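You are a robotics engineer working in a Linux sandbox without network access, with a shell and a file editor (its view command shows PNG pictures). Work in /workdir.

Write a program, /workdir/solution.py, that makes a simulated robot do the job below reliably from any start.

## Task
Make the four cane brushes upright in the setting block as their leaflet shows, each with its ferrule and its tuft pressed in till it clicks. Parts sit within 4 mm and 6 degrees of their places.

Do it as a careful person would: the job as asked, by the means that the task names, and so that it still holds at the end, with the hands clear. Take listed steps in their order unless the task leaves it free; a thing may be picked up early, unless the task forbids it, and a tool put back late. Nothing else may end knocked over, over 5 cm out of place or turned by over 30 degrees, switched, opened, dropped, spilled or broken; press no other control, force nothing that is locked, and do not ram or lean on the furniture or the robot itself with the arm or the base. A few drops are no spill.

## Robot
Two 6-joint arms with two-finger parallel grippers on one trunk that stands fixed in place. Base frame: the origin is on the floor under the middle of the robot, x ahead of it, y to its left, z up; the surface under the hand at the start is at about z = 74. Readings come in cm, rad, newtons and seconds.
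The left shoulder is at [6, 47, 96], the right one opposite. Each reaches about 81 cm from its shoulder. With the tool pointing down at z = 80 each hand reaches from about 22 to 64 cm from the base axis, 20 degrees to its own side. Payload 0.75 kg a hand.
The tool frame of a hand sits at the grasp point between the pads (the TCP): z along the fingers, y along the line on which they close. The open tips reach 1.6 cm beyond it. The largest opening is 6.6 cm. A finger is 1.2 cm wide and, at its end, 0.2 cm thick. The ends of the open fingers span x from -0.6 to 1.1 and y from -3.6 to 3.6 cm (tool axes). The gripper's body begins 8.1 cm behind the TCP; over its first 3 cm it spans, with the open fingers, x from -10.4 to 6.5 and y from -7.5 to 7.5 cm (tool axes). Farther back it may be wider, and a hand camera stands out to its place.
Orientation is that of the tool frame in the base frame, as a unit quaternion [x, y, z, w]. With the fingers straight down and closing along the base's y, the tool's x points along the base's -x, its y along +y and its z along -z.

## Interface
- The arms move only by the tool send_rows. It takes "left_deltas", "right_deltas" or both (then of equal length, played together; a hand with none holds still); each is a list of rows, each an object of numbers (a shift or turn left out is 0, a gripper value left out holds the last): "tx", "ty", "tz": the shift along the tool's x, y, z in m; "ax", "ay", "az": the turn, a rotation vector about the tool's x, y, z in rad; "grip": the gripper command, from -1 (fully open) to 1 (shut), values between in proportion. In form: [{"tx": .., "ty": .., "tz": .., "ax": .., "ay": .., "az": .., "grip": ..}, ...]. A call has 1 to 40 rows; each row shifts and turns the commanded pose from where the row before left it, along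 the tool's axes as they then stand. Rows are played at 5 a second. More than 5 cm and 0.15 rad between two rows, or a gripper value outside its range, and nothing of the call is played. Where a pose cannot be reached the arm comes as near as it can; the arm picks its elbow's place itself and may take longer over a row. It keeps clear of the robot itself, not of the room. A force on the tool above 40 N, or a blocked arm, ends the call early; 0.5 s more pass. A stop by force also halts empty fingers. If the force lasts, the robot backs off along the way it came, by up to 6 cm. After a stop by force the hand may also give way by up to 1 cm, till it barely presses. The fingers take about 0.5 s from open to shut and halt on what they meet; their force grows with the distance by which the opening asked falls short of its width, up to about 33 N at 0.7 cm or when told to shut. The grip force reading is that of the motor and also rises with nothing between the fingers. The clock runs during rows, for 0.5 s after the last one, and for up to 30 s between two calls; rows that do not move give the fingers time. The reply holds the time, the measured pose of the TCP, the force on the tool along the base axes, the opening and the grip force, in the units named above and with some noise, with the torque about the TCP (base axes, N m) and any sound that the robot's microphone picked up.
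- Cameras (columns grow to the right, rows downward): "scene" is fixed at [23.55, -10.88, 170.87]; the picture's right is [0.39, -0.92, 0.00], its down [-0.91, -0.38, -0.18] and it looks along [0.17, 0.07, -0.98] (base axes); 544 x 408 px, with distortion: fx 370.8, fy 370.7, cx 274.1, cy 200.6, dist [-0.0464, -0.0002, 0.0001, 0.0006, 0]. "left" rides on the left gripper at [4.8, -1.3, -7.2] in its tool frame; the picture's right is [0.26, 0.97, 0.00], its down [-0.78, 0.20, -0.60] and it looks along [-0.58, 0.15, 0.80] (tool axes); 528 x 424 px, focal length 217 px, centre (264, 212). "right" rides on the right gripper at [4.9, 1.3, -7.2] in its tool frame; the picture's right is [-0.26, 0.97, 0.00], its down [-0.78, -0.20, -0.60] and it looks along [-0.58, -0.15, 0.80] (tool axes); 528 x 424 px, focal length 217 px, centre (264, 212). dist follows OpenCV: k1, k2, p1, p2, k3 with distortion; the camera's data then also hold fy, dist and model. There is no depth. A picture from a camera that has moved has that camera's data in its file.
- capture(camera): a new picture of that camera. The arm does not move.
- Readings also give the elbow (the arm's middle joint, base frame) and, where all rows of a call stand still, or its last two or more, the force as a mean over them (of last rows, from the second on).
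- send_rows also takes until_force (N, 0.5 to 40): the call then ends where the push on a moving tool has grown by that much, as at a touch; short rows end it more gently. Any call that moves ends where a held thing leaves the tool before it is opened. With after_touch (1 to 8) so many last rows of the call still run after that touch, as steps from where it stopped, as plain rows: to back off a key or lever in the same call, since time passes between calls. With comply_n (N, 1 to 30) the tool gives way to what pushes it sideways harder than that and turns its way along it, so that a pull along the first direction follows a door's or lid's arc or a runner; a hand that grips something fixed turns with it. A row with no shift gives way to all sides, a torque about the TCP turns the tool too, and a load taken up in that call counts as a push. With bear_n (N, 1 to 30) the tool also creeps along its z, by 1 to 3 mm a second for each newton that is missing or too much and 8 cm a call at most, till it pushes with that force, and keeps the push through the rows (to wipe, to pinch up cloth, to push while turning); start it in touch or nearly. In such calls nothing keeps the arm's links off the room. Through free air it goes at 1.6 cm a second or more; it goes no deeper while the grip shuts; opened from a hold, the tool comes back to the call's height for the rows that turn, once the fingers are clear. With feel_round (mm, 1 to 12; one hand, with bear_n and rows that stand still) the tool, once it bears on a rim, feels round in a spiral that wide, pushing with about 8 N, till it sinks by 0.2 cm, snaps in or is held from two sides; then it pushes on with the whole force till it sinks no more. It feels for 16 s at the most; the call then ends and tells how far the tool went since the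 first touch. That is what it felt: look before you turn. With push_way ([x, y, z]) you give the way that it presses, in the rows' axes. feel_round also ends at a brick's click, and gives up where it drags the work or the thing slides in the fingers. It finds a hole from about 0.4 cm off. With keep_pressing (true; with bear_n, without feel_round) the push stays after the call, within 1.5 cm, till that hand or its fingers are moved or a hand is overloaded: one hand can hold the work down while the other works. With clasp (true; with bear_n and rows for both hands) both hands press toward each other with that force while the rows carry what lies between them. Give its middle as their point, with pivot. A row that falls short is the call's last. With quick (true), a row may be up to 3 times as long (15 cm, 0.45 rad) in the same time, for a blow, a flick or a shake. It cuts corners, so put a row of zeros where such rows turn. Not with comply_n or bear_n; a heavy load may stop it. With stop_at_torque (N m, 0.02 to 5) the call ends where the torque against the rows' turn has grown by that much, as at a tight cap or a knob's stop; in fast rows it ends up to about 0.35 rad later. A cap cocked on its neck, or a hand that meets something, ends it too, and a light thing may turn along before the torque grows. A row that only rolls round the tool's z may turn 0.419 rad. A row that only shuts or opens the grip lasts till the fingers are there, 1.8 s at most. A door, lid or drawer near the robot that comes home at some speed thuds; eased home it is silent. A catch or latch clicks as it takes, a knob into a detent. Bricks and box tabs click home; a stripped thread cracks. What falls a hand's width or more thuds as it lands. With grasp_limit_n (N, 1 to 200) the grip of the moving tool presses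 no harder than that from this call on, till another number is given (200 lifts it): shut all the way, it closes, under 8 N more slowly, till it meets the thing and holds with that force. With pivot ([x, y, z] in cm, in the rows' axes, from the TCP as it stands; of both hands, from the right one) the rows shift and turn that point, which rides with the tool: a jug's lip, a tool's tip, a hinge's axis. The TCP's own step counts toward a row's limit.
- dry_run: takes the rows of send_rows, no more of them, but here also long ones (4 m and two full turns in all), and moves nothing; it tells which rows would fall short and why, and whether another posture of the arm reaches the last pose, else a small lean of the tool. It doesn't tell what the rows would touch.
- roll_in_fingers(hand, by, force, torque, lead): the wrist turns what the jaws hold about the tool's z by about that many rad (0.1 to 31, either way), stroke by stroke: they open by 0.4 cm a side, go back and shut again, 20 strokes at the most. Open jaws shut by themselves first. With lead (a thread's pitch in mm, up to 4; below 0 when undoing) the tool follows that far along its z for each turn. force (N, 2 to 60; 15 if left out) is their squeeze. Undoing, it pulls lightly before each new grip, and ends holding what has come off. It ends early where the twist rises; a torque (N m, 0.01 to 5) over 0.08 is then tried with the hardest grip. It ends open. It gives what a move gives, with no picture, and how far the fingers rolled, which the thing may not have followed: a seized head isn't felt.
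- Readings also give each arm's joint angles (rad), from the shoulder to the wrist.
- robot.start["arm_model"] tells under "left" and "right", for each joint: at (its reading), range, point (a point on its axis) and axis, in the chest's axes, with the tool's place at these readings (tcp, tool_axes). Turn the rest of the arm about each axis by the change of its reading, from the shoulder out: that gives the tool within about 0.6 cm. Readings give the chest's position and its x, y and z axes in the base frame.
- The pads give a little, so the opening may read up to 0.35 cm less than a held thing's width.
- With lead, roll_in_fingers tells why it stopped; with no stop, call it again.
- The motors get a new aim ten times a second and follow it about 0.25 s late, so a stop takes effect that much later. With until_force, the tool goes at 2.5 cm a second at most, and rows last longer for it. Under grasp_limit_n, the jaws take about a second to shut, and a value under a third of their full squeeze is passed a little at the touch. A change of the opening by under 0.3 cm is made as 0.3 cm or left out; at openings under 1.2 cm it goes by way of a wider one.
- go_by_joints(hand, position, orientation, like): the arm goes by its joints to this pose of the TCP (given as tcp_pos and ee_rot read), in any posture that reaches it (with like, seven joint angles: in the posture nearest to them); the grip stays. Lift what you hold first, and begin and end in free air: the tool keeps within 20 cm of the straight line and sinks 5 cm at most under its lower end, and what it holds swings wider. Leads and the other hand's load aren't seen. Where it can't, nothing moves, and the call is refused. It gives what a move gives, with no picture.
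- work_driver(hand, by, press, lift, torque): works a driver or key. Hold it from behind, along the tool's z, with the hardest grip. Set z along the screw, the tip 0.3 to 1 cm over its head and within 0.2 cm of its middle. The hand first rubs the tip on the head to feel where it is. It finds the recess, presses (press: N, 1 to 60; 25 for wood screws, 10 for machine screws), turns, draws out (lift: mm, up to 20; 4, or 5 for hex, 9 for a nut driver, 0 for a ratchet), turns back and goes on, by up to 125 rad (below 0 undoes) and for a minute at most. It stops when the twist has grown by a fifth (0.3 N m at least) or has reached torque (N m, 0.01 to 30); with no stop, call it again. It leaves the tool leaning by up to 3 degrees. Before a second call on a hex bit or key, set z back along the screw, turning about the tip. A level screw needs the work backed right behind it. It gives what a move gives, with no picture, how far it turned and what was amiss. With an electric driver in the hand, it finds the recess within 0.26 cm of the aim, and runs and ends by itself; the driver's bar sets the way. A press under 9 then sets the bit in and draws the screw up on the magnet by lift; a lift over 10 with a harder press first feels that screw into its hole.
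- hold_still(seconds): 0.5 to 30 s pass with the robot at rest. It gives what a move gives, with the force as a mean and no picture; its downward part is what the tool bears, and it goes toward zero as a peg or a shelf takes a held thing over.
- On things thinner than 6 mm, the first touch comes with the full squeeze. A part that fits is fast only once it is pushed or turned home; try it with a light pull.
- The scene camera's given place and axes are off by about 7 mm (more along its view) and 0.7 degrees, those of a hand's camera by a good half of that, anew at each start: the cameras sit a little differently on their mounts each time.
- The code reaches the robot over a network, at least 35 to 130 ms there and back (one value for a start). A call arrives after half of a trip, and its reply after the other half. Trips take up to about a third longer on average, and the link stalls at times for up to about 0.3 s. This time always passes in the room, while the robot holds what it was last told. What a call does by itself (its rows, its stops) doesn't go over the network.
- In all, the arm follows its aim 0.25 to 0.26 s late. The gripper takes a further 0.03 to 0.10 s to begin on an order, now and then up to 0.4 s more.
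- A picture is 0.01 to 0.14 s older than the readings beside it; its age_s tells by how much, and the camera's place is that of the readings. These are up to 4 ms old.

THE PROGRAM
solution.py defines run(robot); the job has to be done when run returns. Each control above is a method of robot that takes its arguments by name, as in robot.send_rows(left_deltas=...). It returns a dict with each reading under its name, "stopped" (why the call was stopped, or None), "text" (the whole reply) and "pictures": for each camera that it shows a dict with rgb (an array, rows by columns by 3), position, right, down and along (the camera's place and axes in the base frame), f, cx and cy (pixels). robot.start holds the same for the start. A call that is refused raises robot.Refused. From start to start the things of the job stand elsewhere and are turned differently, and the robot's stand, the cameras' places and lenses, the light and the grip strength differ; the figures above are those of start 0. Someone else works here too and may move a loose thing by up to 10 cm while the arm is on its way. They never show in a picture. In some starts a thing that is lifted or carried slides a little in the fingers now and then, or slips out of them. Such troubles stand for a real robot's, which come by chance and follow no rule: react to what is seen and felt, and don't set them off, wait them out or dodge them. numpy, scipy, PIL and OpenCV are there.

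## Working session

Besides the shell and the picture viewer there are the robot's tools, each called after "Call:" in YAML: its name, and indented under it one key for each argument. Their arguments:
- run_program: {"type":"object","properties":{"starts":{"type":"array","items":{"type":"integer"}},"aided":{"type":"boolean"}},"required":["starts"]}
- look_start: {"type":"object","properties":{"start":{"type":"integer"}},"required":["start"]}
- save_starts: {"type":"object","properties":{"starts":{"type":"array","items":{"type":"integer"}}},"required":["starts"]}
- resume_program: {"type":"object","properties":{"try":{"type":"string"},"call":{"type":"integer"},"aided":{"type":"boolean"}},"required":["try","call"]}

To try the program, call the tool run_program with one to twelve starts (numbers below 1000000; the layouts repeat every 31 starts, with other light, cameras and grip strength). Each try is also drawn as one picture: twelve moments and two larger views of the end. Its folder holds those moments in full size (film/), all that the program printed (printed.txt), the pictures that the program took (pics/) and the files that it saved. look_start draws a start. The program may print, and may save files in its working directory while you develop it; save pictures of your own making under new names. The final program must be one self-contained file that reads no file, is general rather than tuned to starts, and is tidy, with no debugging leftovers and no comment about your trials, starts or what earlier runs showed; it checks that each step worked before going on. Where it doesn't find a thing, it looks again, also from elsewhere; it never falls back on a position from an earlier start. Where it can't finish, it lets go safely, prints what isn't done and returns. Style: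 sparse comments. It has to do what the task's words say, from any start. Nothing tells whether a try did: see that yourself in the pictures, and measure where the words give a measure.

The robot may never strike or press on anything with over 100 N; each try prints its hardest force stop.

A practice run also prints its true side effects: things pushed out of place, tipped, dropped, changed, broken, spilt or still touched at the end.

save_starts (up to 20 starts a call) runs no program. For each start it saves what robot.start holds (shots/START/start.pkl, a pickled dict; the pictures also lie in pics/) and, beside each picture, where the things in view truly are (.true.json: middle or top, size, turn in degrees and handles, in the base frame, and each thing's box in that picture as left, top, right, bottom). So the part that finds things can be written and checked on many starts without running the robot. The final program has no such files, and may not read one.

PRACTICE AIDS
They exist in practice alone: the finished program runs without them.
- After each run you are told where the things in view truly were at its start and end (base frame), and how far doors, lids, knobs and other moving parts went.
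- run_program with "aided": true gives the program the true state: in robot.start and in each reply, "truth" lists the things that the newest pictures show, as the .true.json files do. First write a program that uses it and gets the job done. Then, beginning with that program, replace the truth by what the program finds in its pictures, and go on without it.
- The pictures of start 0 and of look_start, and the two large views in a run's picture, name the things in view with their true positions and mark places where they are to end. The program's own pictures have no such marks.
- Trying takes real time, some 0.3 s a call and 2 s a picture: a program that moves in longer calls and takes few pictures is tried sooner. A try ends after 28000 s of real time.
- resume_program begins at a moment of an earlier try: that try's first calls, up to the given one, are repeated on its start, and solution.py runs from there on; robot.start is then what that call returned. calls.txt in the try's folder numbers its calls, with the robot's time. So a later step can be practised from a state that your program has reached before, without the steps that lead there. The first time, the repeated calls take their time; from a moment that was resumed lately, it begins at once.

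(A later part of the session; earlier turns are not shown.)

```bash
cd /workdir; sed -n 270,530p src/f_job.py
```

```text
        dbg('take', arm.side, part, '%.1f' % best[0], best[2] is not None and (round(180 - lean(best[2])), round(bearing((best[1] @ best[2])[:3, 2])), arm.posture(best[1] @ best[2])))
        if best[2] is not None:
            part.T = best[1]
            self.pick(arm, part, best[2])
        return best[2] is not None

    def hand_over(self, pitch):
        left, right, room, part = self.left, self.right, self.room, self.left.part
        place = upright(carry(room.block, [-17, 10, 7]))
        grips = [pose(rot(UP * np.radians(turn))) @ inv(left.held) for turn in range(0, 360, 8)]
        self.park(right)
        self.travel(left, place @ max(grips, key=lambda g: g[:3, 2] @ heading(left.radial(place[:3, 3]) - 10)))
        self.measure_held(left, left.look())
        cost, grip = room.best_turn(right, part.T, grip_on(CANE.hold, pitch), CANE.opening, room.obstacles(right, part))
        dbg('handover', cost, pitch)
        if grip is None:
            raise NoWay(f"no room to hand the {part} over")
        self.grasp(right, part, grip, [0.03, 0.03, 1e-4, 0.5, 0.5, 0.5])
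        self.let_go(left)
        left.straight(left.T @ pose(None, [0, 0, -6]), 0.5)
        self.measure_held(right, right.look())

    def fetch(self, brush, shape):
        """Gets the part into the right hand: directly, by way of the left hand or by way of a better spot."""
        costs = self.insertion_costs(brush, shape)
        if not costs:
            raise NoWay(f"no room to put the {shape.name} in")
        while not self.right.part:
            part = self.left.part or self.locate(shape, brush.colour_of(shape))
            if shape is CANE and (self.left.part or self.take(self.left, part, 3.7, {75: 0, 90: 0, 105: 0})):
                self.hand_over(min(costs, key=costs.get))
            elif self.left.part or not self.take(self.right, part, shape.hold, costs):
                anyhow = dict.fromkeys(range(0, 181, 15), 0)
                for arm in self.arms:
                    if arm.part or self.take(arm, part, shape.hold, anyhow):
                        self.set_down(arm)
                        raise Trouble(f"the {part} had to be moved first")
                raise NoWay(f"no hand gets at the {part}")

    # ---- putting in

    def align(self, brush, earlier, ranges, helped):
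        """Measures the held part and its socket; gives where the socket's mouth is, or None if it is hidden."""
        right, part = self.right, self.right.part
        shape, about = part.shape, pose(None, brush.mouth(part.shape))
        if shape is CANE:
            model, guess, sway = BLOCK, self.room.block, [0.004] * 3
        else:
            model, guess, sway = socket_model(brush.colour, shape is TUFT), brush.seat(CANE), [0.015, 0.015, 1e-4]
        mouth = carry(inv(guess), brush.mouth(shape))
        own = self.sight(right)
        self.measure_held(right, own)
        earlier.append(own.without(carry(part.T, shape.skin)))
        socket = Fit(right.updated(earlier[-3:]), model, guess, sway + [0.3, 0.3, 0.1], about=about, search=4)
        if socket.support < 0.3:
            return None
        socket = Fit(earlier[-1:], model, socket.T, [0.002] * 3 + [0.06, 0.06, 0.02], about=about, reaches=(2, 2))
        found, ray = carry(socket.T, mouth), part.T[:3, 3] - own.eye
        dbg('  socket %.2f' % socket.support, found - brush.mouth(shape), 'ERR own', err(part, brush, found))
        if helped:
            other = self.sight(self.left)
            seen = Fit([other], model, socket.T, sway + [0.4] * 3, about=about, search=4)
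            other.T = shifted(other.T, found - carry(seen.T, mouth))
            fingers = hand_points(round(right.gap, 1))
            nearer = (fingers[:, 2] > -8) & (fingers[:, 1] * carry(inv(right.T), other.eye)[1] > 0)
            beside = Fit([other.without(carry(right.T, fingers[nearer]))], shape.model(part.colour, held=True), part.T,
                         [0.02, 0.02, 1e-4, 0.2, 0.2, 0.2], search=4)
            look = unit(found - other.eye)
            flat, off = (v - look * (v @ look) for v in (unit(ray), beside.T[:3, 3] - part.T[:3, 3]))
            slide = flat @ off / (flat @ flat + 0.1)
            dbg('  beside %.2f %.2f n %d' % (seen.support, beside.support, beside.count), 'slide %.2f range %.2f' % (slide, norm(ray) + slide), off - slide * flat, 'ERR two', err(part, brush, found - slide * unit(ray)), 'tilt', fmt(beside.T))
            if min(seen.support, beside.support) > 0.35 and norm(off - slide * flat) < 0.25:
                ranges.append(norm(ray) + slide)
        if ranges:
            right.held = inv(right.T) @ shifted(part.T, unit(ray) * (np.mean(ranges[-3:]) - norm(ray)))
        return found

    def watch(self, point, toward, slopes):
        """Brings the left camera to where it sees the point from the side, if it can."""
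        with contextlib.suppress(NoWay):
            self.left.jaws(0)
            self.travel(self.left, self.room.lookout(self.left, point, toward, (15, 18, 22, 26, 31), slopes))
            return True
        return False

    def enter(self, brush, seat, helped, offset):
        """Hooks the tilted part into its socket and rights it; gives the socket's mouth if it went in."""
        right, shape, views, ranges = self.right, self.right.part.shape, [], []
        mouth, hooked = brush.mouth(shape), shape.entry[0][0] > 0

        def waypoint(tilt, aside, depth):
            level = turn_onto((seat @ right.held)[:3, 2], UP) @ seat[:3, :3]
            low = unit(level @ rot(UP * roll_for(max(tilt, 1), right.held)) @ right.held[:3, 2] * [1, 1, 0])
            return placing(level @ rot(UP * roll_for(tilt, right.held)), right.held[:3, 3],
                           mouth + offset + low * aside - UP * depth)

        def aim(height):
            found = self.align(brush, views, ranges, helped and height < HOVER)
            if found is not None:
                mouth[:] = found
            elif height < 1:
                raise Trouble(f"the socket for the {right.part} is not to be seen")
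            foot[:] = right.held[:3, 3]
            return shifted(waypoint(*shape.entry[0]), short)
        foot = right.held[:3, 3].copy()
        short = 0.2 * right.descent(seat, 1, hooked)[0] * [1, 1, 0]
        progress = self.close_in(right, foot, waypoint(*shape.entry[0]), aim, shape.leeway, 1, hooked)
        free = right.trail
        TRACE.clear()
        for before, step in zip(shape.entry, shape.entry[1:]):
            roll, target = roll_for(step[0], right.held) - roll_for(before[0], right.held), carry(waypoint(*step), foot)
            lowest = carry(right.T @ pose(rot(UP * roll)), foot)[2] - 0.55 + right.trail - free
            if hooked:
                right.creep(foot, np.r_[target[:2], max(target[2], lowest)], progress, roll)
            else:
                right.glide(UP * (before[2] - step[2]))
            TRACE.append('%d,%d,%d/%d' % (*((carry(right.T, foot) - target) * 100), (right.trail - free) * 100))
        if (mouth - carry(right.T, foot))[2] < 0.45:
            right.play([right.command + 6 * right.bearing_down(foot)], 0.2, rest=2)
            TRACE.append('P %s' % (carry(right.T, foot) - mouth))
        depth = (mouth - carry(right.T, foot))[2]
        dbg('ENTRY', shape.name, shape.entry[0][0], offset, ' '.join(TRACE), 'D %.2f' % depth, right.reply['right_ft_force'][2], SNAP(self), near(shape.name, mouth), near('cane', brush.hole))
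        return mouth if depth > 0.45 else None

    def press(self, mouth):
        """Sinks the entered part and pushes it home; tells whether it clicked."""
        right, shape = self.right, self.right.part.shape
        foot, free = right.held[:3, 3], right.trail

        def depth():
            return (mouth - carry(right.T, foot))[2]
        heard = ""
        for _ in range(12):
            if depth() > shape.depth + 0.3 or right.trail - free > 0.5:
                break
            heard += right.glide(0.3 * (mouth - carry(right.T, foot)) * [1, 1, 0] - 0.35 * UP)
            dbg('  sink', carry(right.T, foot) - mouth, 'lag %.2f' % (right.trail - free), right.reply['right_ft_force'])
        command, q, T, start = right.command, right.q, right.T, depth()
        for force in range(3, shape.push + 1, 3):
            if "snap" in heard or depth() > shape.depth + 0.7 or right.reply["right_ft_force"][2] > 32:
                break
            sunk = np.linalg.solve(right.true(q)[1], np.r_[UP * (start - min(depth(), shape.depth)), 0, 0, 0])
            heard += right.play([command + sunk + force * right.bearing_down(foot)], 0.3, rest=2)
            dbg('  press', force, carry(right.T, foot) - mouth, right.reply['right_ft_force'], (rotvec(right.T @ inv(T)) * 57.3).round(1))
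        dbg('PRESSED', 'snap' in heard, '%.2f' % depth(), SNAP(self), near(shape.name, mouth), near('cane', mouth))
        right.play([right.q + right.lead(np.zeros(6), right.q)], 0.3, rest=1)
        return "snap" in heard

    def push_home(self, mouth):
        """Presses the entered part in and lets go of it, come what may."""
        right, clicked = self.right, False
        with contextlib.suppress(Trouble):
            clicked = self.press(mouth)
        self.let_go(right)
        right.straight(shifted(right.T, -3 * heading(bearing(right.T[:3, 2])) + UP * 1.5), 0.3)
        return clicked

    def insert(self, brush):
        right, room, part = self.right, self.room, self.right.part
        shape, mouth = part.shape, brush.mouth(part.shape)
        cost, grip = room.best_turn(right, brush.seat(shape), inv(right.held), 2.8, room.obstacles(right), shape.entry[0][0])
        if grip is not None:
            seat = upright(mouth) @ grip
            dbg('place', cost, bearing(seat[:3, 2]), right.reaching(seat))
            self.travel(right, shifted(seat, right.descent(seat, 1, True)[0] * HOVER))
            yaw = bearing(seat[:3, 2])
            helped = self.watch(mouth + UP, yaw - 90, (30, 40, 50) if shape is CANE else (16, 24, 32))
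            for ahead, aside in RETRIES:
                found = self.enter(brush, seat, helped, (heading(yaw) * ahead + heading(yaw + 90) * aside) * 0.13)
                if found is not None:
                    return self.push_home(found)
                right.straight(shifted(right.T, UP * 3), 0.2)
        self.set_down(right)
        raise Trouble(f"the {part} does not go in as it was held")

    def press_again(self, brush, part):
        """Takes a part that stands too high on its socket, and pushes it home."""
        right, shape = self.right, part.shape
        costs = self.insertion_costs(brush, shape)
        _, grip = self.room.best_turn(right, part.T, grip_on(shape.hold, min(costs, key=costs.get, default=55)),
                                      shape.opening, self.room.obstacles(right, part))
        if grip is None:
            raise NoWay(f"no room to press the {part}")
        self.grasp(right, part, grip, [0.01, 0.01, 1e-4, 0.2, 0.2, 0.2])
        return self.push_home(np.r_[part.T[:2, 3], brush.mouth(shape)[2]])

    # ---- the whole

    def recover(self):
        """After a trouble: forgets what is no longer held and lifts the hands clear."""
        for arm in self.arms:
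            with contextlib.suppress(Trouble):
                arm.play([], rest=2)
                if arm.part and (arm.gap < 0.9 or (arm is self.left and self.right.part)):
                    self.let_go(arm)
        for arm in self.arms[::-1]:
            with contextlib.suppress(Trouble):
                if arm.T[2, 3] < TABLE + 20:
                    arm.straight(shifted(arm.T, 4 * UP - 1.5 * heading(bearing(arm.T[:3, 2]))), 0.3, rest=1)
                if arm.astray:
                    arm.anchor(arm.T)

    def fit_part(self, brush, shape):
        """Puts one part into its place, with as many goes as it takes within reason."""
        room, seat, part, clicked, at_socket = self.room, brush.seat(shape), None, False, False
        for attempt in range(8):
            try:
                if self.right.part or not at_socket:
                    self.fetch(brush, shape)
                    part, at_socket = self.right.part, True
                    clicked = self.insert(brush)
                for again in range(4):
                    T = self.inspect(brush, shape)
                    if T is None:
                        at_socket = False
                        raise Trouble(f"the {part} is not on its socket")
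                    part.T = T
                    if T[2, 3] < seat[2, 3] + 0.3 and (clicked or shape is not TUFT or again == 3):
                        part.T, part.fixed = seat, True
                        brush.missing.remove(shape)
                        return
                    clicked = self.press_again(brush, part) or clicked
            except Trouble as trouble:
                print(f"{brush.colour} brush: {trouble}")
                dbg('TROUBLE', trouble)
                self.recover()

    def stand_clear(self):
        self.recover()
        for arm in self.arms[::-1]:
            with contextlib.suppress(Trouble):
                if arm.part:
                    self.set_down(arm)
                self.park(arm)

    def work(self):
        self.get_bearings()
        for shape in SHAPES:
            for brush in self.brushes:
                if brush.missing[0] is shape:
                    dbg('=====', shape.name, brush.colour)
                    self.fit_part(brush, shape)
                    if shape in brush.missing:
                        self.stand_clear()


def run(robot):
    job = Job(robot)
    try:
        job.work()
    except Trouble as trouble:
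        print(f"Nothing is done: {trouble}.")
        return
    job.stand_clear()
    for brush in job.brushes:
        if brush.missing:
            print(f"Not done: the {brush.colour} brush lacks its {', '.join(shape.name for shape in brush.missing)}.")
    if not any(brush.missing for brush in job.brushes):
        print("All four brushes are made.")
```

```bash
cd /workdir; cat src/b_vision.py
```

```text
# ---------------------------------------------------------------- pictures

def camera_pose(picture):
    axes = np.array([picture["right"], picture["down"], picture["along"]], float).T
    return pose(Rotation.from_matrix(axes).as_matrix(), picture["position"])


def sample(image, uv):
    uv = np.asarray(uv, np.float32)
    flat = uv.reshape(-1, 2)
    rows = np.pad(flat, ((0, -len(flat) % 512), (0, 0))).reshape(-1, 512, 2)
    out = cv2.remap(image, rows, None, cv2.INTER_LINEAR)
    return out.reshape(-1, *image.shape[2:])[:len(flat)].reshape(uv.shape[:-1] + image.shape[2:])


def likeness(tones, paints):
    """From 0 to 1: how well each tone fits its paint."""
    z = (tones - paints[..., :3]) / paints[..., 3:]
    return 1 / (1 + ((z * z).sum(-1) / 8) ** 2)


class View:
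    """A picture with the pose T of its camera in the room; grey is the table's colour for that camera."""

    def __init__(self, picture, T=None, grey=150):
        self.T = camera_pose(picture) if T is None else T
        self.f = np.array([picture["f"], picture.get("fy", picture["f"])], np.float32)
        self.centre = np.array([picture["cx"], picture["cy"]], np.float32)
        self.k1 = float(picture["dist"][0]) if "dist" in picture else 0.0
        self.image = cv2.GaussianBlur(np.asarray(picture["rgb"], np.float32), (0, 0), 0.6) * np.float32(150 / grey)
        r, g, b = np.log((self.image + 15) / 165).transpose(2, 0, 1)
        self.tones = np.dstack([(r + g + b) / 3, r - g, (r + g) / 2 - b])
        self.free = np.pad(np.ones(np.subtract(self.image.shape[:2], 8), np.float32), 4)
        self.fields = {}

    @property
    def eye(self):
        return self.T[:3, 3]

    def project(self, points):
        points = carry(inv(self.T), points)
        xy = points[..., :2] / np.maximum(points[..., 2:], 0.01)
        if self.k1:
            xy = xy * (1 + self.k1 * np.minimum((xy * xy).sum(-1, keepdims=True), 2))
        return self.centre + self.f * xy

    def on_level(self, uv, z):
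        """Where the rays through these pixels meet the height z."""
        rays = np.c_[(uv - self.centre) / self.f, np.ones(len(uv))] @ self.T[:3, :3].T
        return self.eye + rays * (z - self.eye[2]) / np.minimum(rays[:, 2:], -1e-3)

    def hide_fingers(self, tool, gap):
        for corners in finger_corners(gap):
            uv = self.project(carry(tool, corners))
            far = [uv[2] + 600 * unit(uv[3] - uv[2]), uv[1] + 600 * unit(uv[0] - uv[1])]
            cv2.fillPoly(self.free, [np.int32(np.round([uv[1], uv[2], *far]))], 0)

    def without(self, points):
        """The same view with all that these points span blanked out."""
        view = copy.copy(self)
        view.free, view.fields = self.free.copy(), {}
        cv2.fillConvexPoly(view.free, cv2.convexHull(np.int32(np.clip(self.project(points), -9999, 9999))), 0)
        return view

    def shows(self, uv):
        return sample(self.free, uv) > 0.99

    def field(self, blur):
        """Edge directions as doubled angles, with their contrast levelled."""
        if not self.fields:
            g = np.log(self.image + 12)
            gx, gy = cv2.Sobel(g, -1, 1, 0) / 8, cv2.Sobel(g, -1, 0, 1) / 8
            a, b, c = (gx * gx).sum(2), (gy * gy).sum(2), (gx * gy).sum(2)
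            level = a + b + 0.002 + 0.5 * cv2.GaussianBlur(a + b, (0, 0), 2.5)
            clear = cv2.erode(self.free, np.ones((5, 5), np.uint8))
            self.fields[0] = np.dstack([a - b, 2 * c]) * (clear / level)[..., None]
        if blur not in self.fields:
            self.fields[blur] = cv2.GaussianBlur(self.fields[0], (0, 0), blur) * np.float32(np.hypot(1, blur / 1.2))
        return self.fields[blur]

    def edges(self, uv, normals, reach, paints):
        """How far the nearest strong edge lies along each normal, and the trust in it.

        With paints, an edge counts only if it has that paint behind it and another in front.
        """
        t = np.arange(-reach - 3, reach + 3.01, 0.5)
        across = uv[:, None] + normals[:, None] * t[:, None]
        profile = sample(self.image, across)
        g = np.linalg.norm(profile[:, 6:-4] - profile[:, 4:-6], axis=2)
        t = t[5:-5]
        trust = np.clip((g - 2.5) / 6, 0, 1) * self.shows(across[:, 3:-7])
        trust[:, 1:-1] *= (g[:, 1:-1] >= g[:, :-2]) & (g[:, 1:-1] > g[:, 2:])
        trust[:, [0, -1]] = 0
        if paints is None:
            trust *= self.shows(across[:, 10:])
        else:
            like = likeness(sample(self.tones, across), paints[:, None])
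            trust *= np.clip(2.5 * (like[:, :-10] - 0.7 * like[:, 10:]), 0, 1)
        i = np.clip((g * trust * np.exp(-0.5 * (t / reach) ** 2)).argmax(1), 1, len(t) - 2)
        k = np.arange(len(i))
        a, b, c = g[k, i - 1], g[k, i], g[k, i + 1]
        return t[i] + 0.25 * np.clip((a - c) / np.minimum(a - 2 * b + c, -1e-6), -1, 1), trust[k, i]


def anneal(score, count):
    """Random search, coarse to fine, for the best of six parameters that are each known to within 1."""
    rng = np.random.default_rng(0)
    X = rng.normal(size=(count, 6))
    X[0] = 0
    for blur, step in ((1, 0.3), (1, 0.2), (0.5, 0.12), (0.5, 0.08), (0.25, 0.04), (0.25, 0.02), (0.25, 0)):
        value = score(X, blur) - 0.002 * (X * X).sum(1)
        best = X[np.argsort(-value)[:30]]
        X = np.vstack([best, best[rng.integers(30, size=count // 3)] + step * rng.normal(size=(count // 3, 6))])
    return best[0]


class Fit:
    """The pose of a model in one or more views, near a guess.

    spread holds the guess's uncertainty as turns (rad) and shifts along the axes of the frame about;
    search is the coarseness in pixels of a first random search. Gives T, count (the outline's points
    that lie on edges), support (their share of those in sight) and information.
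    """

    def __init__(self, views, model, guess, spread, about=None, search=None, reaches=(4, 3, 2, 2), tries=2400):
        about = guess if about is None else about
        spread = np.asarray(spread, float)
        local = inv(about) @ guess

        def moved(X):
            steps = np.tile(np.eye(4), (len(X), 1, 1))
            steps[:, :3, :3] = Rotation.from_rotvec(X[:, :3] * spread[:3]).as_matrix()
            steps[:, :3, 3] = X[:, 3:] * spread[3:]
            return about @ steps @ local

        x = np.zeros(6)
        if search:
            x = anneal(lambda X, blur: sum(model.score(view, moved(X), max(1.0, blur * search)) for view in views), tries)
        self.T = moved(x[None])[0]
        for reach in reaches:
            poses = moved(x + 1e-3 * np.eye(7, 6, -1))
            rows, self.traces = [], []
            for view in views:
                outlines = [model.outline(carry(inv(T), view.eye), carry(inv(guess), view.eye)) for T in poses]
                uv, *nudged = (view.project(carry(T, o[0])) for T, o in zip(poses, outlines))
                points, tangents, paints = outlines[0]
                normals = unit(view.project(carry(poses[0], points + 1e-3 * tangents)) - uv)[:, ::-1] * [1, -1]
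                J = ((np.array(nudged) - uv) * normals).sum(2).T / 1e-3
                rows.append(np.c_[J, np.array(view.edges(uv, normals, reach, paints)).T, view.shows(uv - normals)])
                self.traces.append(uv)
            rows = np.vstack(rows)
            J, (offset, trust, in_sight) = rows[:, :6], rows[:, 6:].T
            step = np.zeros(6)
            for _ in range(8):
                weight = trust / (1 + ((offset - J @ step) / (0.35 * reach)) ** 2) ** 2
                H = J.T @ (J * weight[:, None])
                step = np.linalg.solve(4 * H + np.eye(6), 4 * J.T @ (weight * offset) - x)
            x = x + step
            self.T, self.x, self.weight = moved(x[None])[0], x, weight
            self.count = float(weight.sum())
            self.support = self.count / max(in_sight.sum(), 1)
            self.information = H / np.outer(spread, spread)


# ---------------------------------------------------------------- what things look like

def line(a, b, n):
    a, b = np.asarray(a, float), np.asarray(b, float)
    return a + ((np.arange(n) + 0.5) / n)[:, None] * (b - a), np.tile(unit(b - a), (n, 1))


def loop(corners, counts):
    return [line(corners[i], corners[(i + 1) % 4], counts[i % 2]) for i in range(4)]


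def level_box(x0, x1, y0, y1, z, counts):
    return loop([(x0, y1, z), (x0, y0, z), (x1, y0, z), (x1, y1, z)], counts)


class Edges:
    """A thing known by sharp edges that are fixed on it."""

    def __init__(self, pieces):
        self.points, self.tangents = (np.vstack(column) for column in zip(*pieces))

    def outline(self, eye, judge):
        return self.points, self.tangents, None

    def score(self, view, poses, blur):
        points, tangents = (a[::1 + len(a) // 160] for a in (self.points, self.tangents))
        uv, on = (view.project(p @ poses[:, :3, :3].transpose(0, 2, 1) + poses[:, None, :3, 3])
                  for p in (points, points + 0.02 * tangents))
        F, dx, dy = sample(view.field(blur), uv), *(on - uv).transpose(2, 0, 1)
        agree = (F[..., 0] * (dy * dy - dx * dx) - 2 * F[..., 1] * dx * dy) / (dx * dx + dy * dy + 1e-12)
        return np.clip(agree, -0.3, 0.9).mean(-1)


def block_edges():
    pieces = level_box(-3.2, 3.2, -13, 13, 0, (40, 12))
    spokes = np.array([heading(a) for a in np.arange(16) * 22.5])
    for y in HOLES:
        pieces.append((spokes * 0.865 + [0, y, 0], np.cross(UP, spokes)))
        pieces += level_box(-2.81, -1.59, y - 1.21, y + 1.21, 0.03, (6, 4))
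    pieces += loop([(-3.23, 5.5, -0.62), (-3.23, -5.5, -0.62), (-3.23, -5.5, -2.17), (-3.23, 5.5, -2.17)], (14, 3))
    pieces.append(line((-3.2, 13, -2.78), (-3.2, -13, -2.78), 16))
    return Edges(pieces)


BLOCK = block_edges()
FINGER_EDGE = np.array([(-1.96, 0.523, -3.77), (-0.07, 0.011, 1.56), (0.92, 0.059, 1.68), (1.49, 1.406, -1.27)])


def finger_corners(gap):
    return [(FINGER_EDGE + [0, gap / 2, 0]) * [1, side, 1] for side in (1, -1)]


def finger_edges(gap):
    return Edges([line(c[i], c[i + 1], n) for c in finger_corners(gap) for i, n in enumerate((30, 5, 24))])


@functools.lru_cache(None)
def hand_points(gap):
    """Points all over the fingers, the gripper's body and the wrist, in the tool's frame."""
    def slab(xs, ys, z, step):
        grid = [np.linspace(a, b, int(abs(b - a) / step) + 2) for a, b in (xs, ys)]
        return np.array([(x, y, z) for x in grid[0] for y in grid[1]])
    finger = np.vstack([slab((-0.07 - 0.355 * d, 0.92 + 0.2 * d), (gap / 2 + 0.09 * d, gap / 2 + 0.2 + 0.42 * d), 1.65 - d, 1)
                        for d in (0, 0.7, 1.5, 2.5, 3.5, 5, 6.5, 8, 9.7)])
    body = [slab((-10.4, 6.5), (-7.5, 7.5), z, 1.5) for z in (-8.1, -11.1)]
    wrist = [slab((-5, 6.5), (-5, 5), z, 2) for z in (-14, -17, -20, -23)]
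    return np.vstack([finger, finger * [1, -1, 1], *body, *wrist])


# Brightness, redness and yellowness as logarithms relative to the table, then the spread of each.
PAINTS = {
    "copper": (-0.72, 0.47, 0.66, 0.35, 0.07, 0.14),
    "green": (-0.4, 0.06, 0.40, 0.40, 0.045, 0.10),
    "pale": (-0.35, 0.12, 0.30, 0.45, 0.035, 0.08),
    "red": (-1.1, 0.97, 0.58, 0.45, 0.16, 0.12),
    "blue": (-0.9, -0.3, -0.64, 0.45, 0.10, 0.15),
    "black": (-1.45, 0.04, 0.04, 0.28, 0.04, 0.06),
    "white": (-0.1, 0.05, 0.13, 0.30, 0.025, 0.04),
    "collar": (-0.85, 0.18, 0.44, 0.42, 0.03, 0.06),
    "stem": (-0.42, 0.17, 0.44, 0.30, 0.03, 0.06),
    "bore": (-1.3, 0.15, 0.35, 0.30, 0.12, 0.20),
    "flax": (-0.88, 0.2, 0.72, 0.33, 0.04, 0.14),
    "iris": (-1.12, -0.18, 0.28, 0.40, 0.07, 0.10),
    "pine": (-1.2, 0.53, 0.69, 0.40, 0.09, 0.13),
    "coconut": (-1.48, 0.21, 0.26, 0.30, 0.06, 0.10),
}


class Turned:
    """A round thing, known by its painted bands (s0, r0, s1, r1, paint, points) from foot to top.

    rims are its ends and the seams between bands: (s, outward, r, rounding, paint, points). bore is the radius of
    a dark opening in the top; its near edge then stands in for the top's outline.
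    """

    def __init__(self, bands, rims, bore=0):
        self.bands, self.rims, self.bore = bands, rims, bore
        rows = [(s0 + (s1 - s0) * k, r0 + (r1 - r0) * k, *PAINTS[paint])
                for s0, r0, s1, r1, paint, n in bands for k in (np.arange(n // 3 + 1) + 0.5) / (n // 3 + 1)]
        self.rungs = np.array(rows)

    def outline(self, eye, judge):
        """Points, tangents (clockwise) and paints of the outline; the eye called judge decides which arcs show."""
        d = max(np.hypot(eye[0], eye[1]), 1e-3)
        e = np.array([eye[0], eye[1], 0]) / d
        f = np.array([-e[1], e[0], 0])
        pieces = []
        for s0, r0, s1, r1, paint, n in self.bands:
            w = np.arccos(np.clip((r0 + (r1 - r0) / (s1 - s0) * (eye[2] - s0)) / d, -1, 1))
            for side in (1, -1):
                u = e * np.cos(w) + side * f * np.sin(w)
                points, tangents = line(UP * s0 + u * r0, UP * s1 + u * r1, n)
                pieces.append((points, -side * tangents, np.tile(PAINTS[paint], (n, 1))))
        for s, outward, r, rounding, paint, n in self.rims:
            t = ((np.arange(n)[:, None] + 0.5) / n * 2 - 1) * 1.3
            if self.bore and outward > 0 and judge[2] > s:
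                r, rounding, t = self.bore, 0, 0.8 * t
            elif outward * (judge[2] - s) > 0 and not 0 < s < self.bands[-1][2]:
                t += np.pi
            s -= outward * rounding
            points = UP * s + (r - rounding) * (e * np.cos(t) + f * np.sin(t))
            tangents = outward * np.sign(np.cos(t)) * (f * np.cos(t) - e * np.sin(t))
            points += rounding * unit(np.cross(tangents, points - eye))
            pieces.append((points, tangents, np.tile(PAINTS[paint], (n, 1))))
        return [np.vstack(column) for column in zip(*pieces)]

    def score(self, view, poses, blur, unseen=0.2):
        """From 0 to 1: how much of each paint lies just inside the outline and not just outside."""
        feet, axes = poses[:, None, :3, 3], poses[:, None, :3, 2]
        s, r, paints = self.rungs[:, :1], self.rungs[:, 1:2], self.rungs[:, 2:]
        rays = feet + axes * s.mean() - view.eye
        margin = (0.7 + 1.3 * blur) * np.linalg.norm(rays, axis=2, keepdims=True) / view.f[0]
        rays = unit(rays)
        sideways = unit(np.cross(axes, rays))
        front, upward, along = np.cross(axes, sideways), np.cross(rays, sideways), (axes * rays).sum(2, keepdims=True)
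        inset = np.maximum(r - margin, 0.3 * r)
        inner = [feet + axes * s + side * sideways * inset + front * np.sqrt(r * r - inset ** 2) for side in (1, -1)]
        outer = [feet + axes * s + side * sideways * (r + margin) for side in (1, -1)]
        paints = [paints, paints]
        for at, outward, radius, _, paint, _ in self.rims:
            end = not 0 < at < self.bands[-1][2]
            rim = feet + axes * at + upward * radius * (outward * np.abs(along) if end else along)
            cap = 2 * radius * np.maximum(-outward * along, 0) * (end and radius > 0.5)
            inner += [rim - outward * upward * (np.minimum(margin, 0.5) + cap)] * 2
            outer += [rim + outward * upward * margin] * 2
            paints += [np.array([PAINTS[paint]])] * 2
        for side in (1, 1, -1, -1) if self.bore else ():
            top = feet + axes * self.rims[-1][0]
            inner.append(top + side * sideways * 0.4 * self.bore)
            outer.append(top + side * sideways * (self.bore + 0.15))
            paints.append(np.array([PAINTS["bore"]]))
        paints = np.vstack(paints)
        inner, outer = (view.project(np.concatenate(points, 1)) for points in (inner, outer))
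        seen = view.shows(inner)
        inner, outer = (likeness(sample(view.tones, uv), paints) for uv in (inner, outer))
        return np.where(seen, inner - 0.7 * outer, unseen).mean(1)

    def presence(self, view, T):
        """The score of what is in sight, and the share that is."""
        low, high = (self.score(view, T[None], 1.2, unseen)[0] for unseen in (0, 1))
        return low / max(1 - high + low, 0.05), 1 - high + low


def cane_model(colour, held=False):
    return Turned([(0.3, 0.82, 2.7, 0.82, "green", 14), (3.0, 0.97, 7.6, 0.97, colour, 10),
                   (7.95, 0.82, 8.35, 0.82, "green", 2), (8.75, 0.7, 10.0, 0.7, "pale", 10)],
                  [(0, -1, 0.8, 0.25, "green", 10), (2.76, -1, 0.95, 0.1, colour, 10), (7.8, 1, 0.93, 0.05, colour, 10),
                   (10.2, 1, 0.7, 0.1, "pale", 10)])


def ferrule_model(colour, held=False):
    rims = [(0, -1, 0.94, 0.08, "copper", 14), (1.8, 1, 0.94, 0.08, "copper", 8)]
    return Turned([(0.12, 0.94, 0.9 if held else 1.65, 0.94, "copper", 12)], rims, bore=0.77 * held)


def tuft_model(colour, held=False):
    bands = [(1.6, 0.86, 3.3, 0.86, "collar", 8), (3.8, 0.78, 7.0, 1.28, colour, 16)]
    rims = [(1.4, -1, 0.86, 0.2, "collar", 8), (3.45, -1, 0.72, 0, colour, 10)]
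    if held:
        return Turned([(0.2, 0.405, 1.1, 0.405, "stem", 20)] + bands, rims + [(0, -1, 0.385, 0.15, "stem", 8)])
    return Turned(bands, rims)


def socket_model(colour, capped):
    """The top of a cane that stands in the block."""
    bands = [(5.5, 0.98, 7.5, 0.98, colour, 4), (7.95, 0.83, 8.3, 0.83, "green", 2)]
    top = (8.6, 0.94, 10.0, 0.94, "copper", 14) if capped else (8.7, 0.7, 10.0, 0.7, "pale", 14)
    return Turned(bands + [top], [(10.2, 1, top[1], 0.1, "pale", 8)], bore=0.41)


class Shape:
    """A kind of part: its looks, its radii along its length, how it may rest and how it is taken and put in.

    entry is the way in as (tilt in degrees, shift toward the low side, depth of the foot); push is in newtons.
    """

    def __init__(self, name, model, stations, radii, standing, lying, hold, opening, depth, entry, leeway, push):
        self.name, self.model, self.stations, self.radii = name, model, stations, radii
        self.length, self.hold, self.opening = stations[-1], hold, opening
        self.depth, self.entry, self.leeway, self.push = depth, entry, leeway, push
        self.stances = [upright(UP * (TABLE + standing))] if standing is not None else []
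        self.stances += [upright(UP * (TABLE + lying[0]), heading(yaw) + UP * lying[1]) for yaw in range(0, 360, 10)]
        self.skin = np.array([UP * s + heading(a) * self.radius(s)
                              for s in np.linspace(0, self.length, 8) for a in range(0, 360, 45)])

    def radius(self, s):
        return np.interp(s, self.stations, self.radii)


CANE = Shape("cane", cane_model, (0, 2.8, 7.8, 10.2), (0.82, 0.95, 0.95, 0.7),
             standing=None, lying=(1.3, 0), hold=7.0, opening=3.8, depth=2.2, leeway=0.12, push=3,
             entry=[(0, 0, -0.4), (0, 0, -0.05), (0, 0, 0.3), (0, 0, 0.6), (0, 0, 0.9)])
FERRULE = Shape("ferrule", ferrule_model, (0, 1.8), (0.95, 0.95),
                standing=0, lying=(0.95, 0), hold=1.25, opening=3.8, depth=1.8, leeway=0.2, push=12,
                entry=[(32, 0.5, -0.4), (32, 0.35, -0.12), (32, 0.1, 0), (32, -0.08, 0.05), (23, -0.18, 0.16),
                       (15, -0.25, 0.32), (7, -0.3, 0.56), (0, -0.25, 0.9)])
TUFT = Shape("tuft", tuft_model, (0, 1.4, 3.6, 8.5), (0.4, 0.87, 0.87, 1.45),
             standing=0.8, lying=(0.75, 0.08), hold=2.5, opening=4.2, depth=1.4, leeway=0.14, push=33,
             entry=[(20, -0.12, -0.45), (20, -0.15, -0.15), (20, -0.15, 0.1), (16, 0, 0.25), (9, 0.1, 0.5), (0, 0.1, 0.85)])
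SHAPES = (CANE, FERRULE, TUFT)
```

```bash
cd /workdir; cat src/d_find.py dev/dbg.py dev/mock.py dev/feas.py dev/x1.py dev/lib.py dev/ed.py dev/show.py
```

```text
# ---------------------------------------------------------------- finding things

def find_block(view):
    """The setting block by a search of the whole table: how many of its edge points show, and its pose."""
    places = np.mgrid[30:80:1.25, -45:45:1.5].reshape(2, -1).T
    found = []
    for yaw in range(-60, 61, 5):
        poses = np.tile(pose(rot(UP * np.radians(yaw)), UP * BLOCK_TOP), (len(places), 1, 1))
        poses[:, :2, 3] = places
        scores = BLOCK.score(view, poses, max(2.0, 0.55 * view.f[0] / (view.eye[2] - TABLE)))
        found += [(scores[i], poses[i]) for i in np.argsort(-scores)[:3]]
    fits = [Fit([view], BLOCK, T, [0.01, 0.01, 0.05, 1, 1, 0.5], search=4, reaches=(2, 2))
            for _, T in sorted(found, key=lambda f: -f[0])[:8]]
    fit = max(fits, key=lambda f: f.count)
    dbg('find block', np.array([f.support for f in fits]), fit.count)
    return fit.count * (fit.support > 0.45), pose(rot(UP * np.radians(bearing(fit.T[:3, 0]))), [*fit.T[:2, 3], BLOCK_TOP])


def read_marks(views, block):
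    """The colours of the marks at the holes."""
    spots = carry(block, [[(-2.2, y + aside, 0) for aside in (-0.6, 0, 0.6)] for y in HOLES])
    tones = [np.where(v.shows(v.project(spots))[..., None], sample(v.tones, v.project(spots)), np.nan) for v in views]
    tones = np.concatenate(tones, 1)
    if np.isnan(tones).all(1).any():
        raise Trouble("the marks on the block are not all in sight")
    brightness, redness, yellowness = np.nanmedian(tones, 1).T
    red, blue = np.argmax(redness), np.argmin(yellowness)
    rest = [i for i in np.argsort(brightness) if i not in (red, blue)]
    return dict(zip((red, blue, rest[0], rest[-1]), ("red", "blue", "black", "white")))


def resting_spread(T, across, height):
    """How a part at rest may be off: it can turn on the table but hardly tilt."""
    return [0.012, 0.012, 0.06 if lean(T) > 45 else 1e-4, across, across, height]


def hints(view, shape, model, allowed):
    """Scored poses in which this one view might show the part."""
    s0, _, s1, _, paint, _ = max(model.bands, key=lambda band: band[5])
    like = cv2.GaussianBlur(likeness(view.tones, np.float32(PAINTS[paint])), (0, 0), 1.2) * view.free
    seeds = np.argwhere(like[::2, ::2] > 0.4)[:, ::-1] * 2.0
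    poses = []
    for stance in shape.stances:
        key = carry(stance, UP * (s0 + s1) / 2)
        places = view.on_level(seeds, key[2])
        places = places[np.linalg.norm(places - view.eye, axis=1) < 55]
        places = places[np.unique(np.round(places[:, :2] / 0.4) @ [1, 1e4], return_index=True)[1]]
        places = places[allowed(places)]
        poses.append(np.tile(stance, (len(places), 1, 1)))
        poses[-1][:, :3, 3] += places - key
    poses = np.concatenate(poses)
    if not len(poses):
        return []
    scores = np.concatenate([model.score(view, poses[i:i + 4000], 1.5) for i in range(0, len(poses), 4000)])
    return [(scores[i], poses[i]) for i in np.argsort(-scores)[:400] if scores[i] > 0.3]


def find_parts(views, shape, colour, allowed, most):
    """The best places for such a part, checked against all views: (score, pose), best first."""
    model, middle, tried, found = shape.model(colour), UP * shape.length / 2, [], []
    for _, T in sorted((h for view in views for h in hints(view, shape, model, allowed)), key=lambda h: -h[0]):
        if len(tried) == 3 * most + 2:
            break
        if any(norm(carry(T, middle) - carry(P, middle)) < 1.6 and (lean(T) > 45) == (lean(P) > 45) for P in tried):
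            continue
        tried.append(T)
        seeing = [v for v in views if v.shows(v.project(carry(T, shape.skin))).mean() > 0.7 and norm(v.eye - T[:3, 3]) < 60]
        if seeing:
            seeing.sort(key=lambda v: -model.score(v, T[None], 2.5)[0])
            T = Fit(seeing[:3], model, T, resting_spread(T, 0.4, 0.25 if shape is CANE else 0.1),
                    about=pose(None, carry(T, middle)), search=3, reaches=(), tries=450).T
            scores = sorted((model.score(v, T[None], 1.5)[0] for v in seeing), reverse=True)
            scores = (scores + [0.5 * scores[0]])[:max(2, len(scores) * 3 // 4)]
            found.append((np.mean(scores) - 0.06 * (lean(T) > 45 and shape is not CANE), T))
    best = []
    for score, T in sorted(found, key=lambda f: -f[0]):
        if all(norm(carry(T, middle) - carry(P, middle)) > 1.7 for _, P in best):
            best.append((score, T))
    return best


import pickle, time, os
np.set_printoptions(precision=2,suppress=True,linewidth=200)
_F=open('dbg.txt','w')
DBG={'n':0,'truth':None,'t':0,'fits':[],'calls':0,'moves':[]}
def dbg(*a): print('%6.1f #%d'%(DBG['t'],DBG['calls']),*a,file=_F,flush=True)
def truth(name): return [t for t in (DBG['truth'] or []) if name in t['name']]
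def tr(name): return [(t['name'][:8],t['centre'],t['yaw'],t['tilt']) for t in truth(name)]
TRACE=[]
def fmt(T): return '%s/%s'%(T[:3,3],np.degrees(np.arcsin(T[:3,2])).round(1))
def near(name,p):
    t=tr(name); t=min(t,key=lambda t:norm(np.array(t[1])-p)) if t else None; return t and '<%s %d %d>'%t[1:]
def SNAP(J): J.right.look(); return ''
def err(part,brush,found):
    t=truth(part.shape.name)
    if not t: return ''
    i=list(TUFT_FOR).index(brush.colour)
    m=np.array([60.7,-8+HOLES[i],brush.mouth(part.shape)[2]]); rel=part.middle-found
    t=min(t,key=lambda t:norm(np.array(t['centre'])-m-rel)); return rel-(np.array(t['centre'])-m)
class EndOfLog(BaseException): pass
class Tap:
    def __init__(s,r,replay=None):
        s._r=r; s.Refused=r.Refused; s.log=[]; s.old=[]
        if replay:
            s.dir='/workdir/runs/'+replay[0]; D=pickle.load(open(s.dir+'/dbg.pkl','rb')); s.old=D['log'][:replay[1]]; s.start=D['start']
        else: s.start=r.start
        DBG['truth']=s.start.get('truth')
    def __getattr__(s,n):
        def g(**k):
            i=DBG['calls']
            if i<len(s.old):
                assert s.old[i][0]==n,('replay differs',i,n,s.old[i][0])
                r=dict(s.old[i][2])
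                if 'refused' in r:
                    DBG['calls']+=1; s.log.append(s.old[i]); raise s.Refused(r['refused'])
                if n=='capture': r['pictures']={k['camera']:dict(r['pic'],rgb=cv2.imread(s.dir+'/v%04d.png'%(i+1))[...,::-1].copy())}
            else:
                try: r=getattr(s._r,n)(**k)
                except s.Refused as e:
                    DBG['calls']+=1; s.log.append((n,k,{'refused':str(e)})); dbg('REFUSED',n,e); raise
            DBG['calls']+=1
            if r.get('truth') is not None: DBG['truth']=r['truth']
            DBG['t']=r.get('time_s',DBG['t'])
            extra=[l for l in r['text'].split('\n') if not l.startswith(('time_s','left_','right_','chest','left joints','right joints','taken'))]
            if extra: dbg('TEXT',n,extra)
            keep={a:b for a,b in r.items() if a!='pictures'}
            if n=='capture':
                DBG['pic']=p=r['pictures'][k['camera']]; keep['pic']={a:b for a,b in p.items() if a!='rgb'}
                cv2.imwrite('v%04d.png'%DBG['calls'],np.asarray(p['rgb'])[...,::-1])
                VIEWS[DBG['calls']]=dict(side=k['camera'],truth=DBG['truth'],pic=keep['pic'])
            s.log.append((n,k,keep))
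            return r
        return g
_Fit=Fit
class Fit(_Fit):
    def __init__(s,views,outline,guess,spread,*a,**k):
        _Fit.__init__(s,views,outline,guess,spread,*a,**k); i=0
        for view,uv in zip(views,getattr(s,'traces',[])):
            DBG['fits'].append(dict(id=view.id,uv=uv,w=s.weight[i:i+len(uv)],T=s.T,VT=view.T.copy(),guess=guess,sup=s.support,x=s.x,k=(type(outline).__name__,len(uv)))); i+=len(uv)
_vi=View.__init__
def _v(self,*a,**k):
    _vi(self,*a,**k); self.id=DBG['calls']
View.__init__=_v
_look=Arm.look
VIEWS={}
def look(self,*a,**k):
    v=_look(self,*a,**k)
    VIEWS[v.id].update(T=v.T.copy(),mount=self.mount,gap=self.gap,q=self.q.copy(),grey=self.grey)
    return v
Arm.look=look
_play=Arm.play
def play(self,commands,*a,**k):
    q0,c0=self.q.copy(),self.command.copy()
    try: return _play(self,commands,*a,**k)
    finally: DBG['moves'].append(dict(n=DBG['calls'],side=self.side,q0=q0,c0=c0,cs=np.array(commands),q=self.q.copy(),c=self.command.copy(),T=self.T))
Arm.play=play
_run=run
def run(robot):
    tap=Tap(robot,globals().get('REPLAY'))
    try: _run(tap)
    except Exception as e:
        import traceback; dbg(traceback.format_exc()[-900:]); print('CRASH',repr(e))
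    finally: pickle.dump(dict(views=VIEWS,fits=DBG['fits'],log=tap.log,start=tap.start,moves=DBG['moves']),open('dbg.pkl','wb'))
"""python3 dev/mock.py START [drop rate]: runs solution.py on a kinematic fake with oracle vision"""
import sys,os,pickle,json,glob,time
S=int(sys.argv[1]); RATE=float(sys.argv[2]) if len(sys.argv)>2 else 0
src=open('/workdir/solution.py').read(); os.makedirs('/workdir/runs/off%d'%S,exist_ok=True); os.chdir('/workdir/runs/off%d'%S)
exec(compile(src,'solution.py','exec')); cv2.setNumThreads(1); cv2.imwrite=lambda *a:0
rng=np.random.default_rng(S); B=pose(None,[60.7,-8,BLOCK_TOP]); W=[]; th={}
for f in glob.glob(f'/workdir/shots/{S}/pics/*.true.json'):
    d=json.load(open(f))
    for t in (d if isinstance(d,list) else d['things']): th[t['name'],tuple(t['centre'])]=t
for t in th.values():
    n=t['name']; k=(CANE,n.split('-')[0]) if 'bound' in n else (FERRULE,'') if 'ferrule' in n else (TUFT,n.split()[0]) if n.endswith('tuft') else None
    if k: a=heading(t['yaw']+90) if t['tilt']>45 else UP; W.append(Part(*k,upright(np.array(t['centre'])-a*k[0].length/2,a)))
class Fake:
    class Refused(Exception): pass
    def __init__(s):
        s.start=pickle.load(open(f'/workdir/shots/{S}/start.pkl','rb')); s.A={k:Arm(s,k) for k in ('left','right')}; s.t=0; s.hold={}
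        for a in s.A.values(): a.c=a.q.copy()
    def reply(s,text='',stopped=None):
        r=dict(text=text,stopped=stopped,time_s=s.t)
        for k,a in s.A.items():
            T=a.T; r.update({k+'_joint angles':np.insert(a.q,2,0),k+'_finger_gap':a.gap,k+'_tcp_pos':T[:3,3],k+'_ee_rot':Rotation.from_matrix(T[:3,:3]).as_quat(),k+'_ft_force':[0,0,0]})
        return r
    def go_by_joints(s,hand,position,orientation,like):
        a=s.A[hand]; a.q=np.array(like)[JOINTS]; a.c=a.q.copy(); return s.reply()
    def fall(s,p):
        for y in HOLES:
            seat=Brush('red',carry(B,[0,y,0])).seat(p.shape)
            if norm((p.T[:3,3]-seat[:3,3])[:2])<.4 and p.T[2,3]<seat[2,3]+p.shape.depth-.3: p.T=shifted(seat,UP*.5*(rng.random()<RATE*10)); return
        st=p.shape.stances[0] if p.shape is FERRULE and lean(p.T)<10 and p.T[2,3]<75 else p.shape.stances[1+rng.integers(35)]
        m=p.middle; m[0]=min(m[0],51); p.T=shifted(st,(m-carry(st,UP*p.shape.length/2))*[1,1,0])
    def send_rows(s,**k):
        (side,rows),=k.items(); side=side[:-7]; a=s.A[side]; T=a.chain(a.c)[0]; text=''; assert 0<len(rows)<=40
        for r in rows:
            v=np.array([r.get(x,0) for x in ROW_KEYS]); assert norm(v[:3])<=.05 and norm(v[3:])<=.15,v
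            T=T@pose(rot(v[3:]),v[:3]*100); c=a.unchain(T,a.c); assert c is not None; a.c=c; s.t+=.2
            lo,hi=(a.lead(w*np.ones(6),c) for w in (-1,1)); a.q=np.clip(a.q,c-hi,c-lo)
        s.t+=.5; g=(1-rows[-1]['grip'])/2*6.6
        if side in s.hold:
            p,H=s.hold[side]; z0=p.T[2,3]; p.T=a.T@H
            if p.shape is TUFT and z0>83.45>p.T[2,3] and abs(p.T[0,3]-60.7)<.5: text='heard: snap'
            slip=len(rows)>3 and rng.random()<RATE and len(s.hold)==1
            if g>2 or slip:
                del s.hold[side]
                if not any(h[0] is p for h in s.hold.values()): s.fall(p)
                if slip: a.gap=0; a.c=a.q.copy(); return s.reply(stopped='stopped: the held thing left the tool')
        elif g<1 and a.gap>2:
            for p in W:
                if p.distance(carry(a.T,TIP)[None])[0]<.01: s.hold[side]=(p,inv(a.T)@p.T)
        a.gap=1.7 if side in s.hold else g
        return s.reply(text)
    def capture(s,camera):
        p=dict(s.start['pictures'][camera],rgb=np.zeros((64,64,3),np.uint8))
        if camera!='scene': a=s.A[camera]; C=a.T@a.given_mount; p.update(position=C[:3,3],right=C[:3,0],down=C[:3,1],along=C[:3,2])
        return dict(s.reply(),pictures={camera:p})
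def closest(T): return min(W,key=lambda p:min(norm(P[:3,3]-T[:3,3]) for P in p.poses))
class Fit:
    def __init__(s,views,model,guess,spread,**k):
        s.T=guess; s.support=.7; s.count=50; s.x=np.zeros(6); s.information=np.eye(6); p=closest(guess)
        if isinstance(model,Turned) and model.bands[0][0]<5 and norm(p.T[:3,3]-guess[:3,3])<.8: s.T=shifted(guess,p.T[:3,3]-guess[:3,3])
Turned.presence=lambda s,v,T:(.6*any(norm(P[:3,3]-T[:3,3])<.8 for P in closest(T).poses),1)
find_block=lambda v:(200,B); read_marks=lambda v,b:dict(enumerate(TUFT_FOR)); Arm.calibrate=lambda s:True
find_parts=lambda views,shape,colour,allowed,most:[(.7,p.T) for p in W if p.shape is shape and p.colour==colour and allowed(p.middle[None])[0]]
t=time.time(); R=Fake(); run(R); print('robot %.0f s, cpu %.0f s'%(R.t,time.time()-t)); os.system('grep -A14 Traceback dbg.txt | tail -14')
import sys
exec(open('dev/lib.py').read())
cv2.setNumThreads(1)
def truth_pose(t,length):
    c=np.array(t['centre'],float); a=heading(t['yaw']+90) if t['tilt']>45 else UP
    return upright(c-a*length/2,a)
last=[None]
def dbg(*a):
    if a[0]=='take': last[0]=a
Job.pick=lambda *a: None
for s in map(int,sys.argv[1:]):
    J=Job(Rb(s)); room=J.room; room.block=pose(None,[60.7,-8,BLOCK_TOP]); th={}
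    for f in glob.glob(f'shots/{s}/pics/*.true.json'):
        d=json.load(open(f))
        for t in (d if isinstance(d,list) else d['things']): th[t['name'],tuple(t['centre'])]=t
    for t in th.values():
        n=t['name']
        if 'bound' in n: room.parts.append(Part(CANE,n.split('-')[0],truth_pose(t,10.2)))
        elif 'ferrule' in n: room.parts.append(Part(FERRULE,'',truth_pose(t,1.8)))
        elif 'tuft' in n and 'holder' not in n: room.parts.append(Part(TUFT,n.split()[0],truth_pose(t,8.5)))
    room.note_holder(); J.brushes=[Brush(c,carry(room.block,[0,y,0])) for c,y in zip(TUFT_FOR,HOLES)]
    def park(arm):
        place = arm.pivots[0] * [0, 0.7, 0] + [36, 0, TABLE + 25]; arm.q=arm.posture(pose(pointing(arm.radial(place), 20), place))
    park(J.left); park(J.right); out=str(s)
    for shape in SHAPES:
        out+=' |'
        for b in J.brushes:
            ps=[p for p in room.parts if p.shape is shape and p.colour==b.colour_of(shape) and not p.fixed]
            if not ps: out+=' -'; room.parts.append(Part(shape,b.colour_of(shape),b.seat(shape))); room.parts[-1].fixed=True; continue
            p=min(ps,key=lambda p:p.middle[0]); costs=J.insertion_costs(b,shape)
            ok=J.take(J.left,p,3.7,{75:0,90:0,105:0}) if shape is CANE else J.take(J.right,p,shape.hold,costs)
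            out+=' %s%s'%(last[0][3],'/%d/%d'%last[0][4][:2] if ok else '@%d,%d'%tuple(p.middle[:2]))
            p.T=b.seat(shape); p.fixed=True
    print(out,flush=True)
VARIANTS=[[(0, 0, -0.4), (0, 0, -0.05), (0, 0, 0.3), (0, 0, 0.6), (0, 0, 0.9)],
 [(20, -0.12, -0.45), (20, -0.15, -0.15), (20, -0.15, 0.1), (16, 0, 0.25), (9, 0.1, 0.5), (0, 0.1, 0.85)],
 [(32, -0.12, -0.45), (32, -0.18, -0.15), (32, -0.2, 0.1), (25, -0.05, 0.2), (18, 0.1, 0.35), (9, 0.15, 0.55), (0, 0.15, 0.85)]]
def work(self):
    self.get_bearings(); st=self.robot.start; k=int(st['left_joint angles'][3]*1000+st['pictures']['scene']['f']*10); b=self.brushes[k%4]
    enter=Job.enter; n=[k//4]; count=[0]
    def enter2(self,brush,seat,helped,offset):
        if self.right.part.shape is not TUFT: return enter(self,brush,seat,helped,offset)
        while count[0]<6:
            count[0]+=1; n[0]+=1; TUFT.entry=VARIANTS[n[0]%3]
            found=enter(self,brush,seat,helped,offset)
            if found is not None and count[0]==6: return found
            self.right.straight(shifted(self.right.T, UP * 3), 0.2)
        TUFT.entry=VARIANTS[1]
        return enter(self,brush,seat,helped,offset)
    Job.enter=enter2; TUFT.entry=VARIANTS[2]
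    for shape in SHAPES:
        dbg('=====',shape.name,b.colour); self.fit_part(b,shape)
        if shape in b.missing: break
    self.brushes=[b]
Job.work=work
import pickle,numpy as np,glob,json,time
exec(''.join(open(f).read() for f in sorted(glob.glob('/workdir/src/*.py'))))
np.set_printoptions(precision=2,suppress=True,linewidth=220)
def dbg(*a): print(*a)
class Rb:
    def __init__(s,n=1): s.start=pickle.load(open('/workdir/shots/%d/start.pkl'%n,'rb'))
_D={}
def log(run):
    if run not in _D: _D[run]=pickle.load(open('/workdir/runs/%s/dbg.pkl'%run,'rb'))
    return _D[run]
def logged(run,i):
    v=log(run)['views'][i]; V=View(dict(v['pic'],rgb=cv2.imread('/workdir/runs/%s/v%04d.png'%(run,i))[...,::-1]),v['T'].copy(),v['grey']); V.id=i; V.info=v
    V.tool=v['T']@inv(v['mount']); V.hide_fingers(V.tool,v['gap']); return V
def fmt(T): return '%s/%s'%(T[:3,3],np.degrees(np.arcsin(T[:2,2])).round(1))
def draw(V,items,s=3,c=None,w=70,h=90):
    im=np.clip(255*(V.image[...,::-1]/255)**.8,0,255).astype(np.uint8); im=cv2.resize(im,None,fx=s,fy=s,interpolation=cv2.INTER_CUBIC)
    for uv,ws in items:
        for u,k in zip(uv,ws):
            if np.abs(u).max()<2000: cv2.circle(im,tuple(((u+.5)*s-.5).round().astype(int)),1,(0,255,0) if k>.4 else (0,0,255),-1)
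    if c is not None:
        u=(V.project(c)*s).astype(int); im=np.pad(im,((h*s,h*s),(w*s,w*s),(0,0)))[u[1]:u[1]+2*h*s,u[0]:u[0]+2*w*s]
    im=im[::-1,::-1].copy(); cv2.putText(im,str(V.id),(3,14),0,0.5,(0,255,255),1); return im
def montage(ims,c):
    while len(ims)%c: ims.append(ims[0]*0)
    cv2.imwrite('/workdir/v/m.png',np.vstack([np.hstack(ims[i:i+c]) for i in range(0,len(ims),c)]))
def sub(f,a,b,c=1):
    s=open(f).read(); assert a in s,(f,a); open(f,'w').write(s.replace(a,b) if c==0 else s.replace(a,b,c))
def between(f,a,b,new):
    s=open(f).read(); i=s.index(a); j=s.index(b,i) if b else len(s); open(f,'w').write(s[:i]+new+s[j:])
import sys,pickle,cv2,numpy as np,argparse
a=argparse.ArgumentParser(); a.add_argument('run'); a.add_argument('ids',nargs='*',type=int); a.add_argument('-s',type=float,default=1); a.add_argument('-c',type=int,default=3); a.add_argument('-k',default=None); a.add_argument('-n',action='store_true'); a.add_argument('-g',type=float,default=0.8)
a=a.parse_args(); d='/workdir/runs/'+a.run; D=pickle.load(open(d+'/dbg.pkl','rb')); ims=[]
print(list(D['views'])) if not a.ids else None
for i in a.ids or list(D['views'])[:12]:
    im=cv2.imread(d+'/v%04d.png'%i); im=(255*(im/255.)**a.g).astype(np.uint8); s=a.s
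    im=cv2.resize(im,None,fx=s,fy=s,interpolation=cv2.INTER_CUBIC if s>1 else cv2.INTER_AREA)
    for f in {f.get('k',j):f for j,f in enumerate(D['fits']) if f['id']==i}.values():
        if f['id']==i and not a.n:
            for u,w in zip(f['uv'],f['w']):
                if np.abs(u).max()<2000: cv2.circle(im,tuple(((u+.5)*s-.5).round().astype(int)),1 if s>1.2 else 0,(0,255,0) if w>.4 else (0,0,255),-1)
    if D['views'].get(i,{}).get('side','scene')!='scene': im=im[::-1,::-1].copy()
    if a.k: k=[int(int(x)*s) for x in a.k.split(',')]; im=im[k[1]:k[3],k[0]:k[2]].copy()
    cv2.putText(im,str(i),(3,14),0,0.5,(0,255,255),1); ims.append(im)
h=max(i.shape[0] for i in ims); w=max(i.shape[1] for i in ims); c=min(a.c,len(ims)); M=np.zeros((-(-len(ims)//c)*h,c*w,3),np.uint8)
for k,im in enumerate(ims): M[k//c*h:k//c*h+im.shape[0],k%c*w:k%c*w+im.shape[1]]=im
cv2.imwrite('/workdir/v/m.png',M)
```

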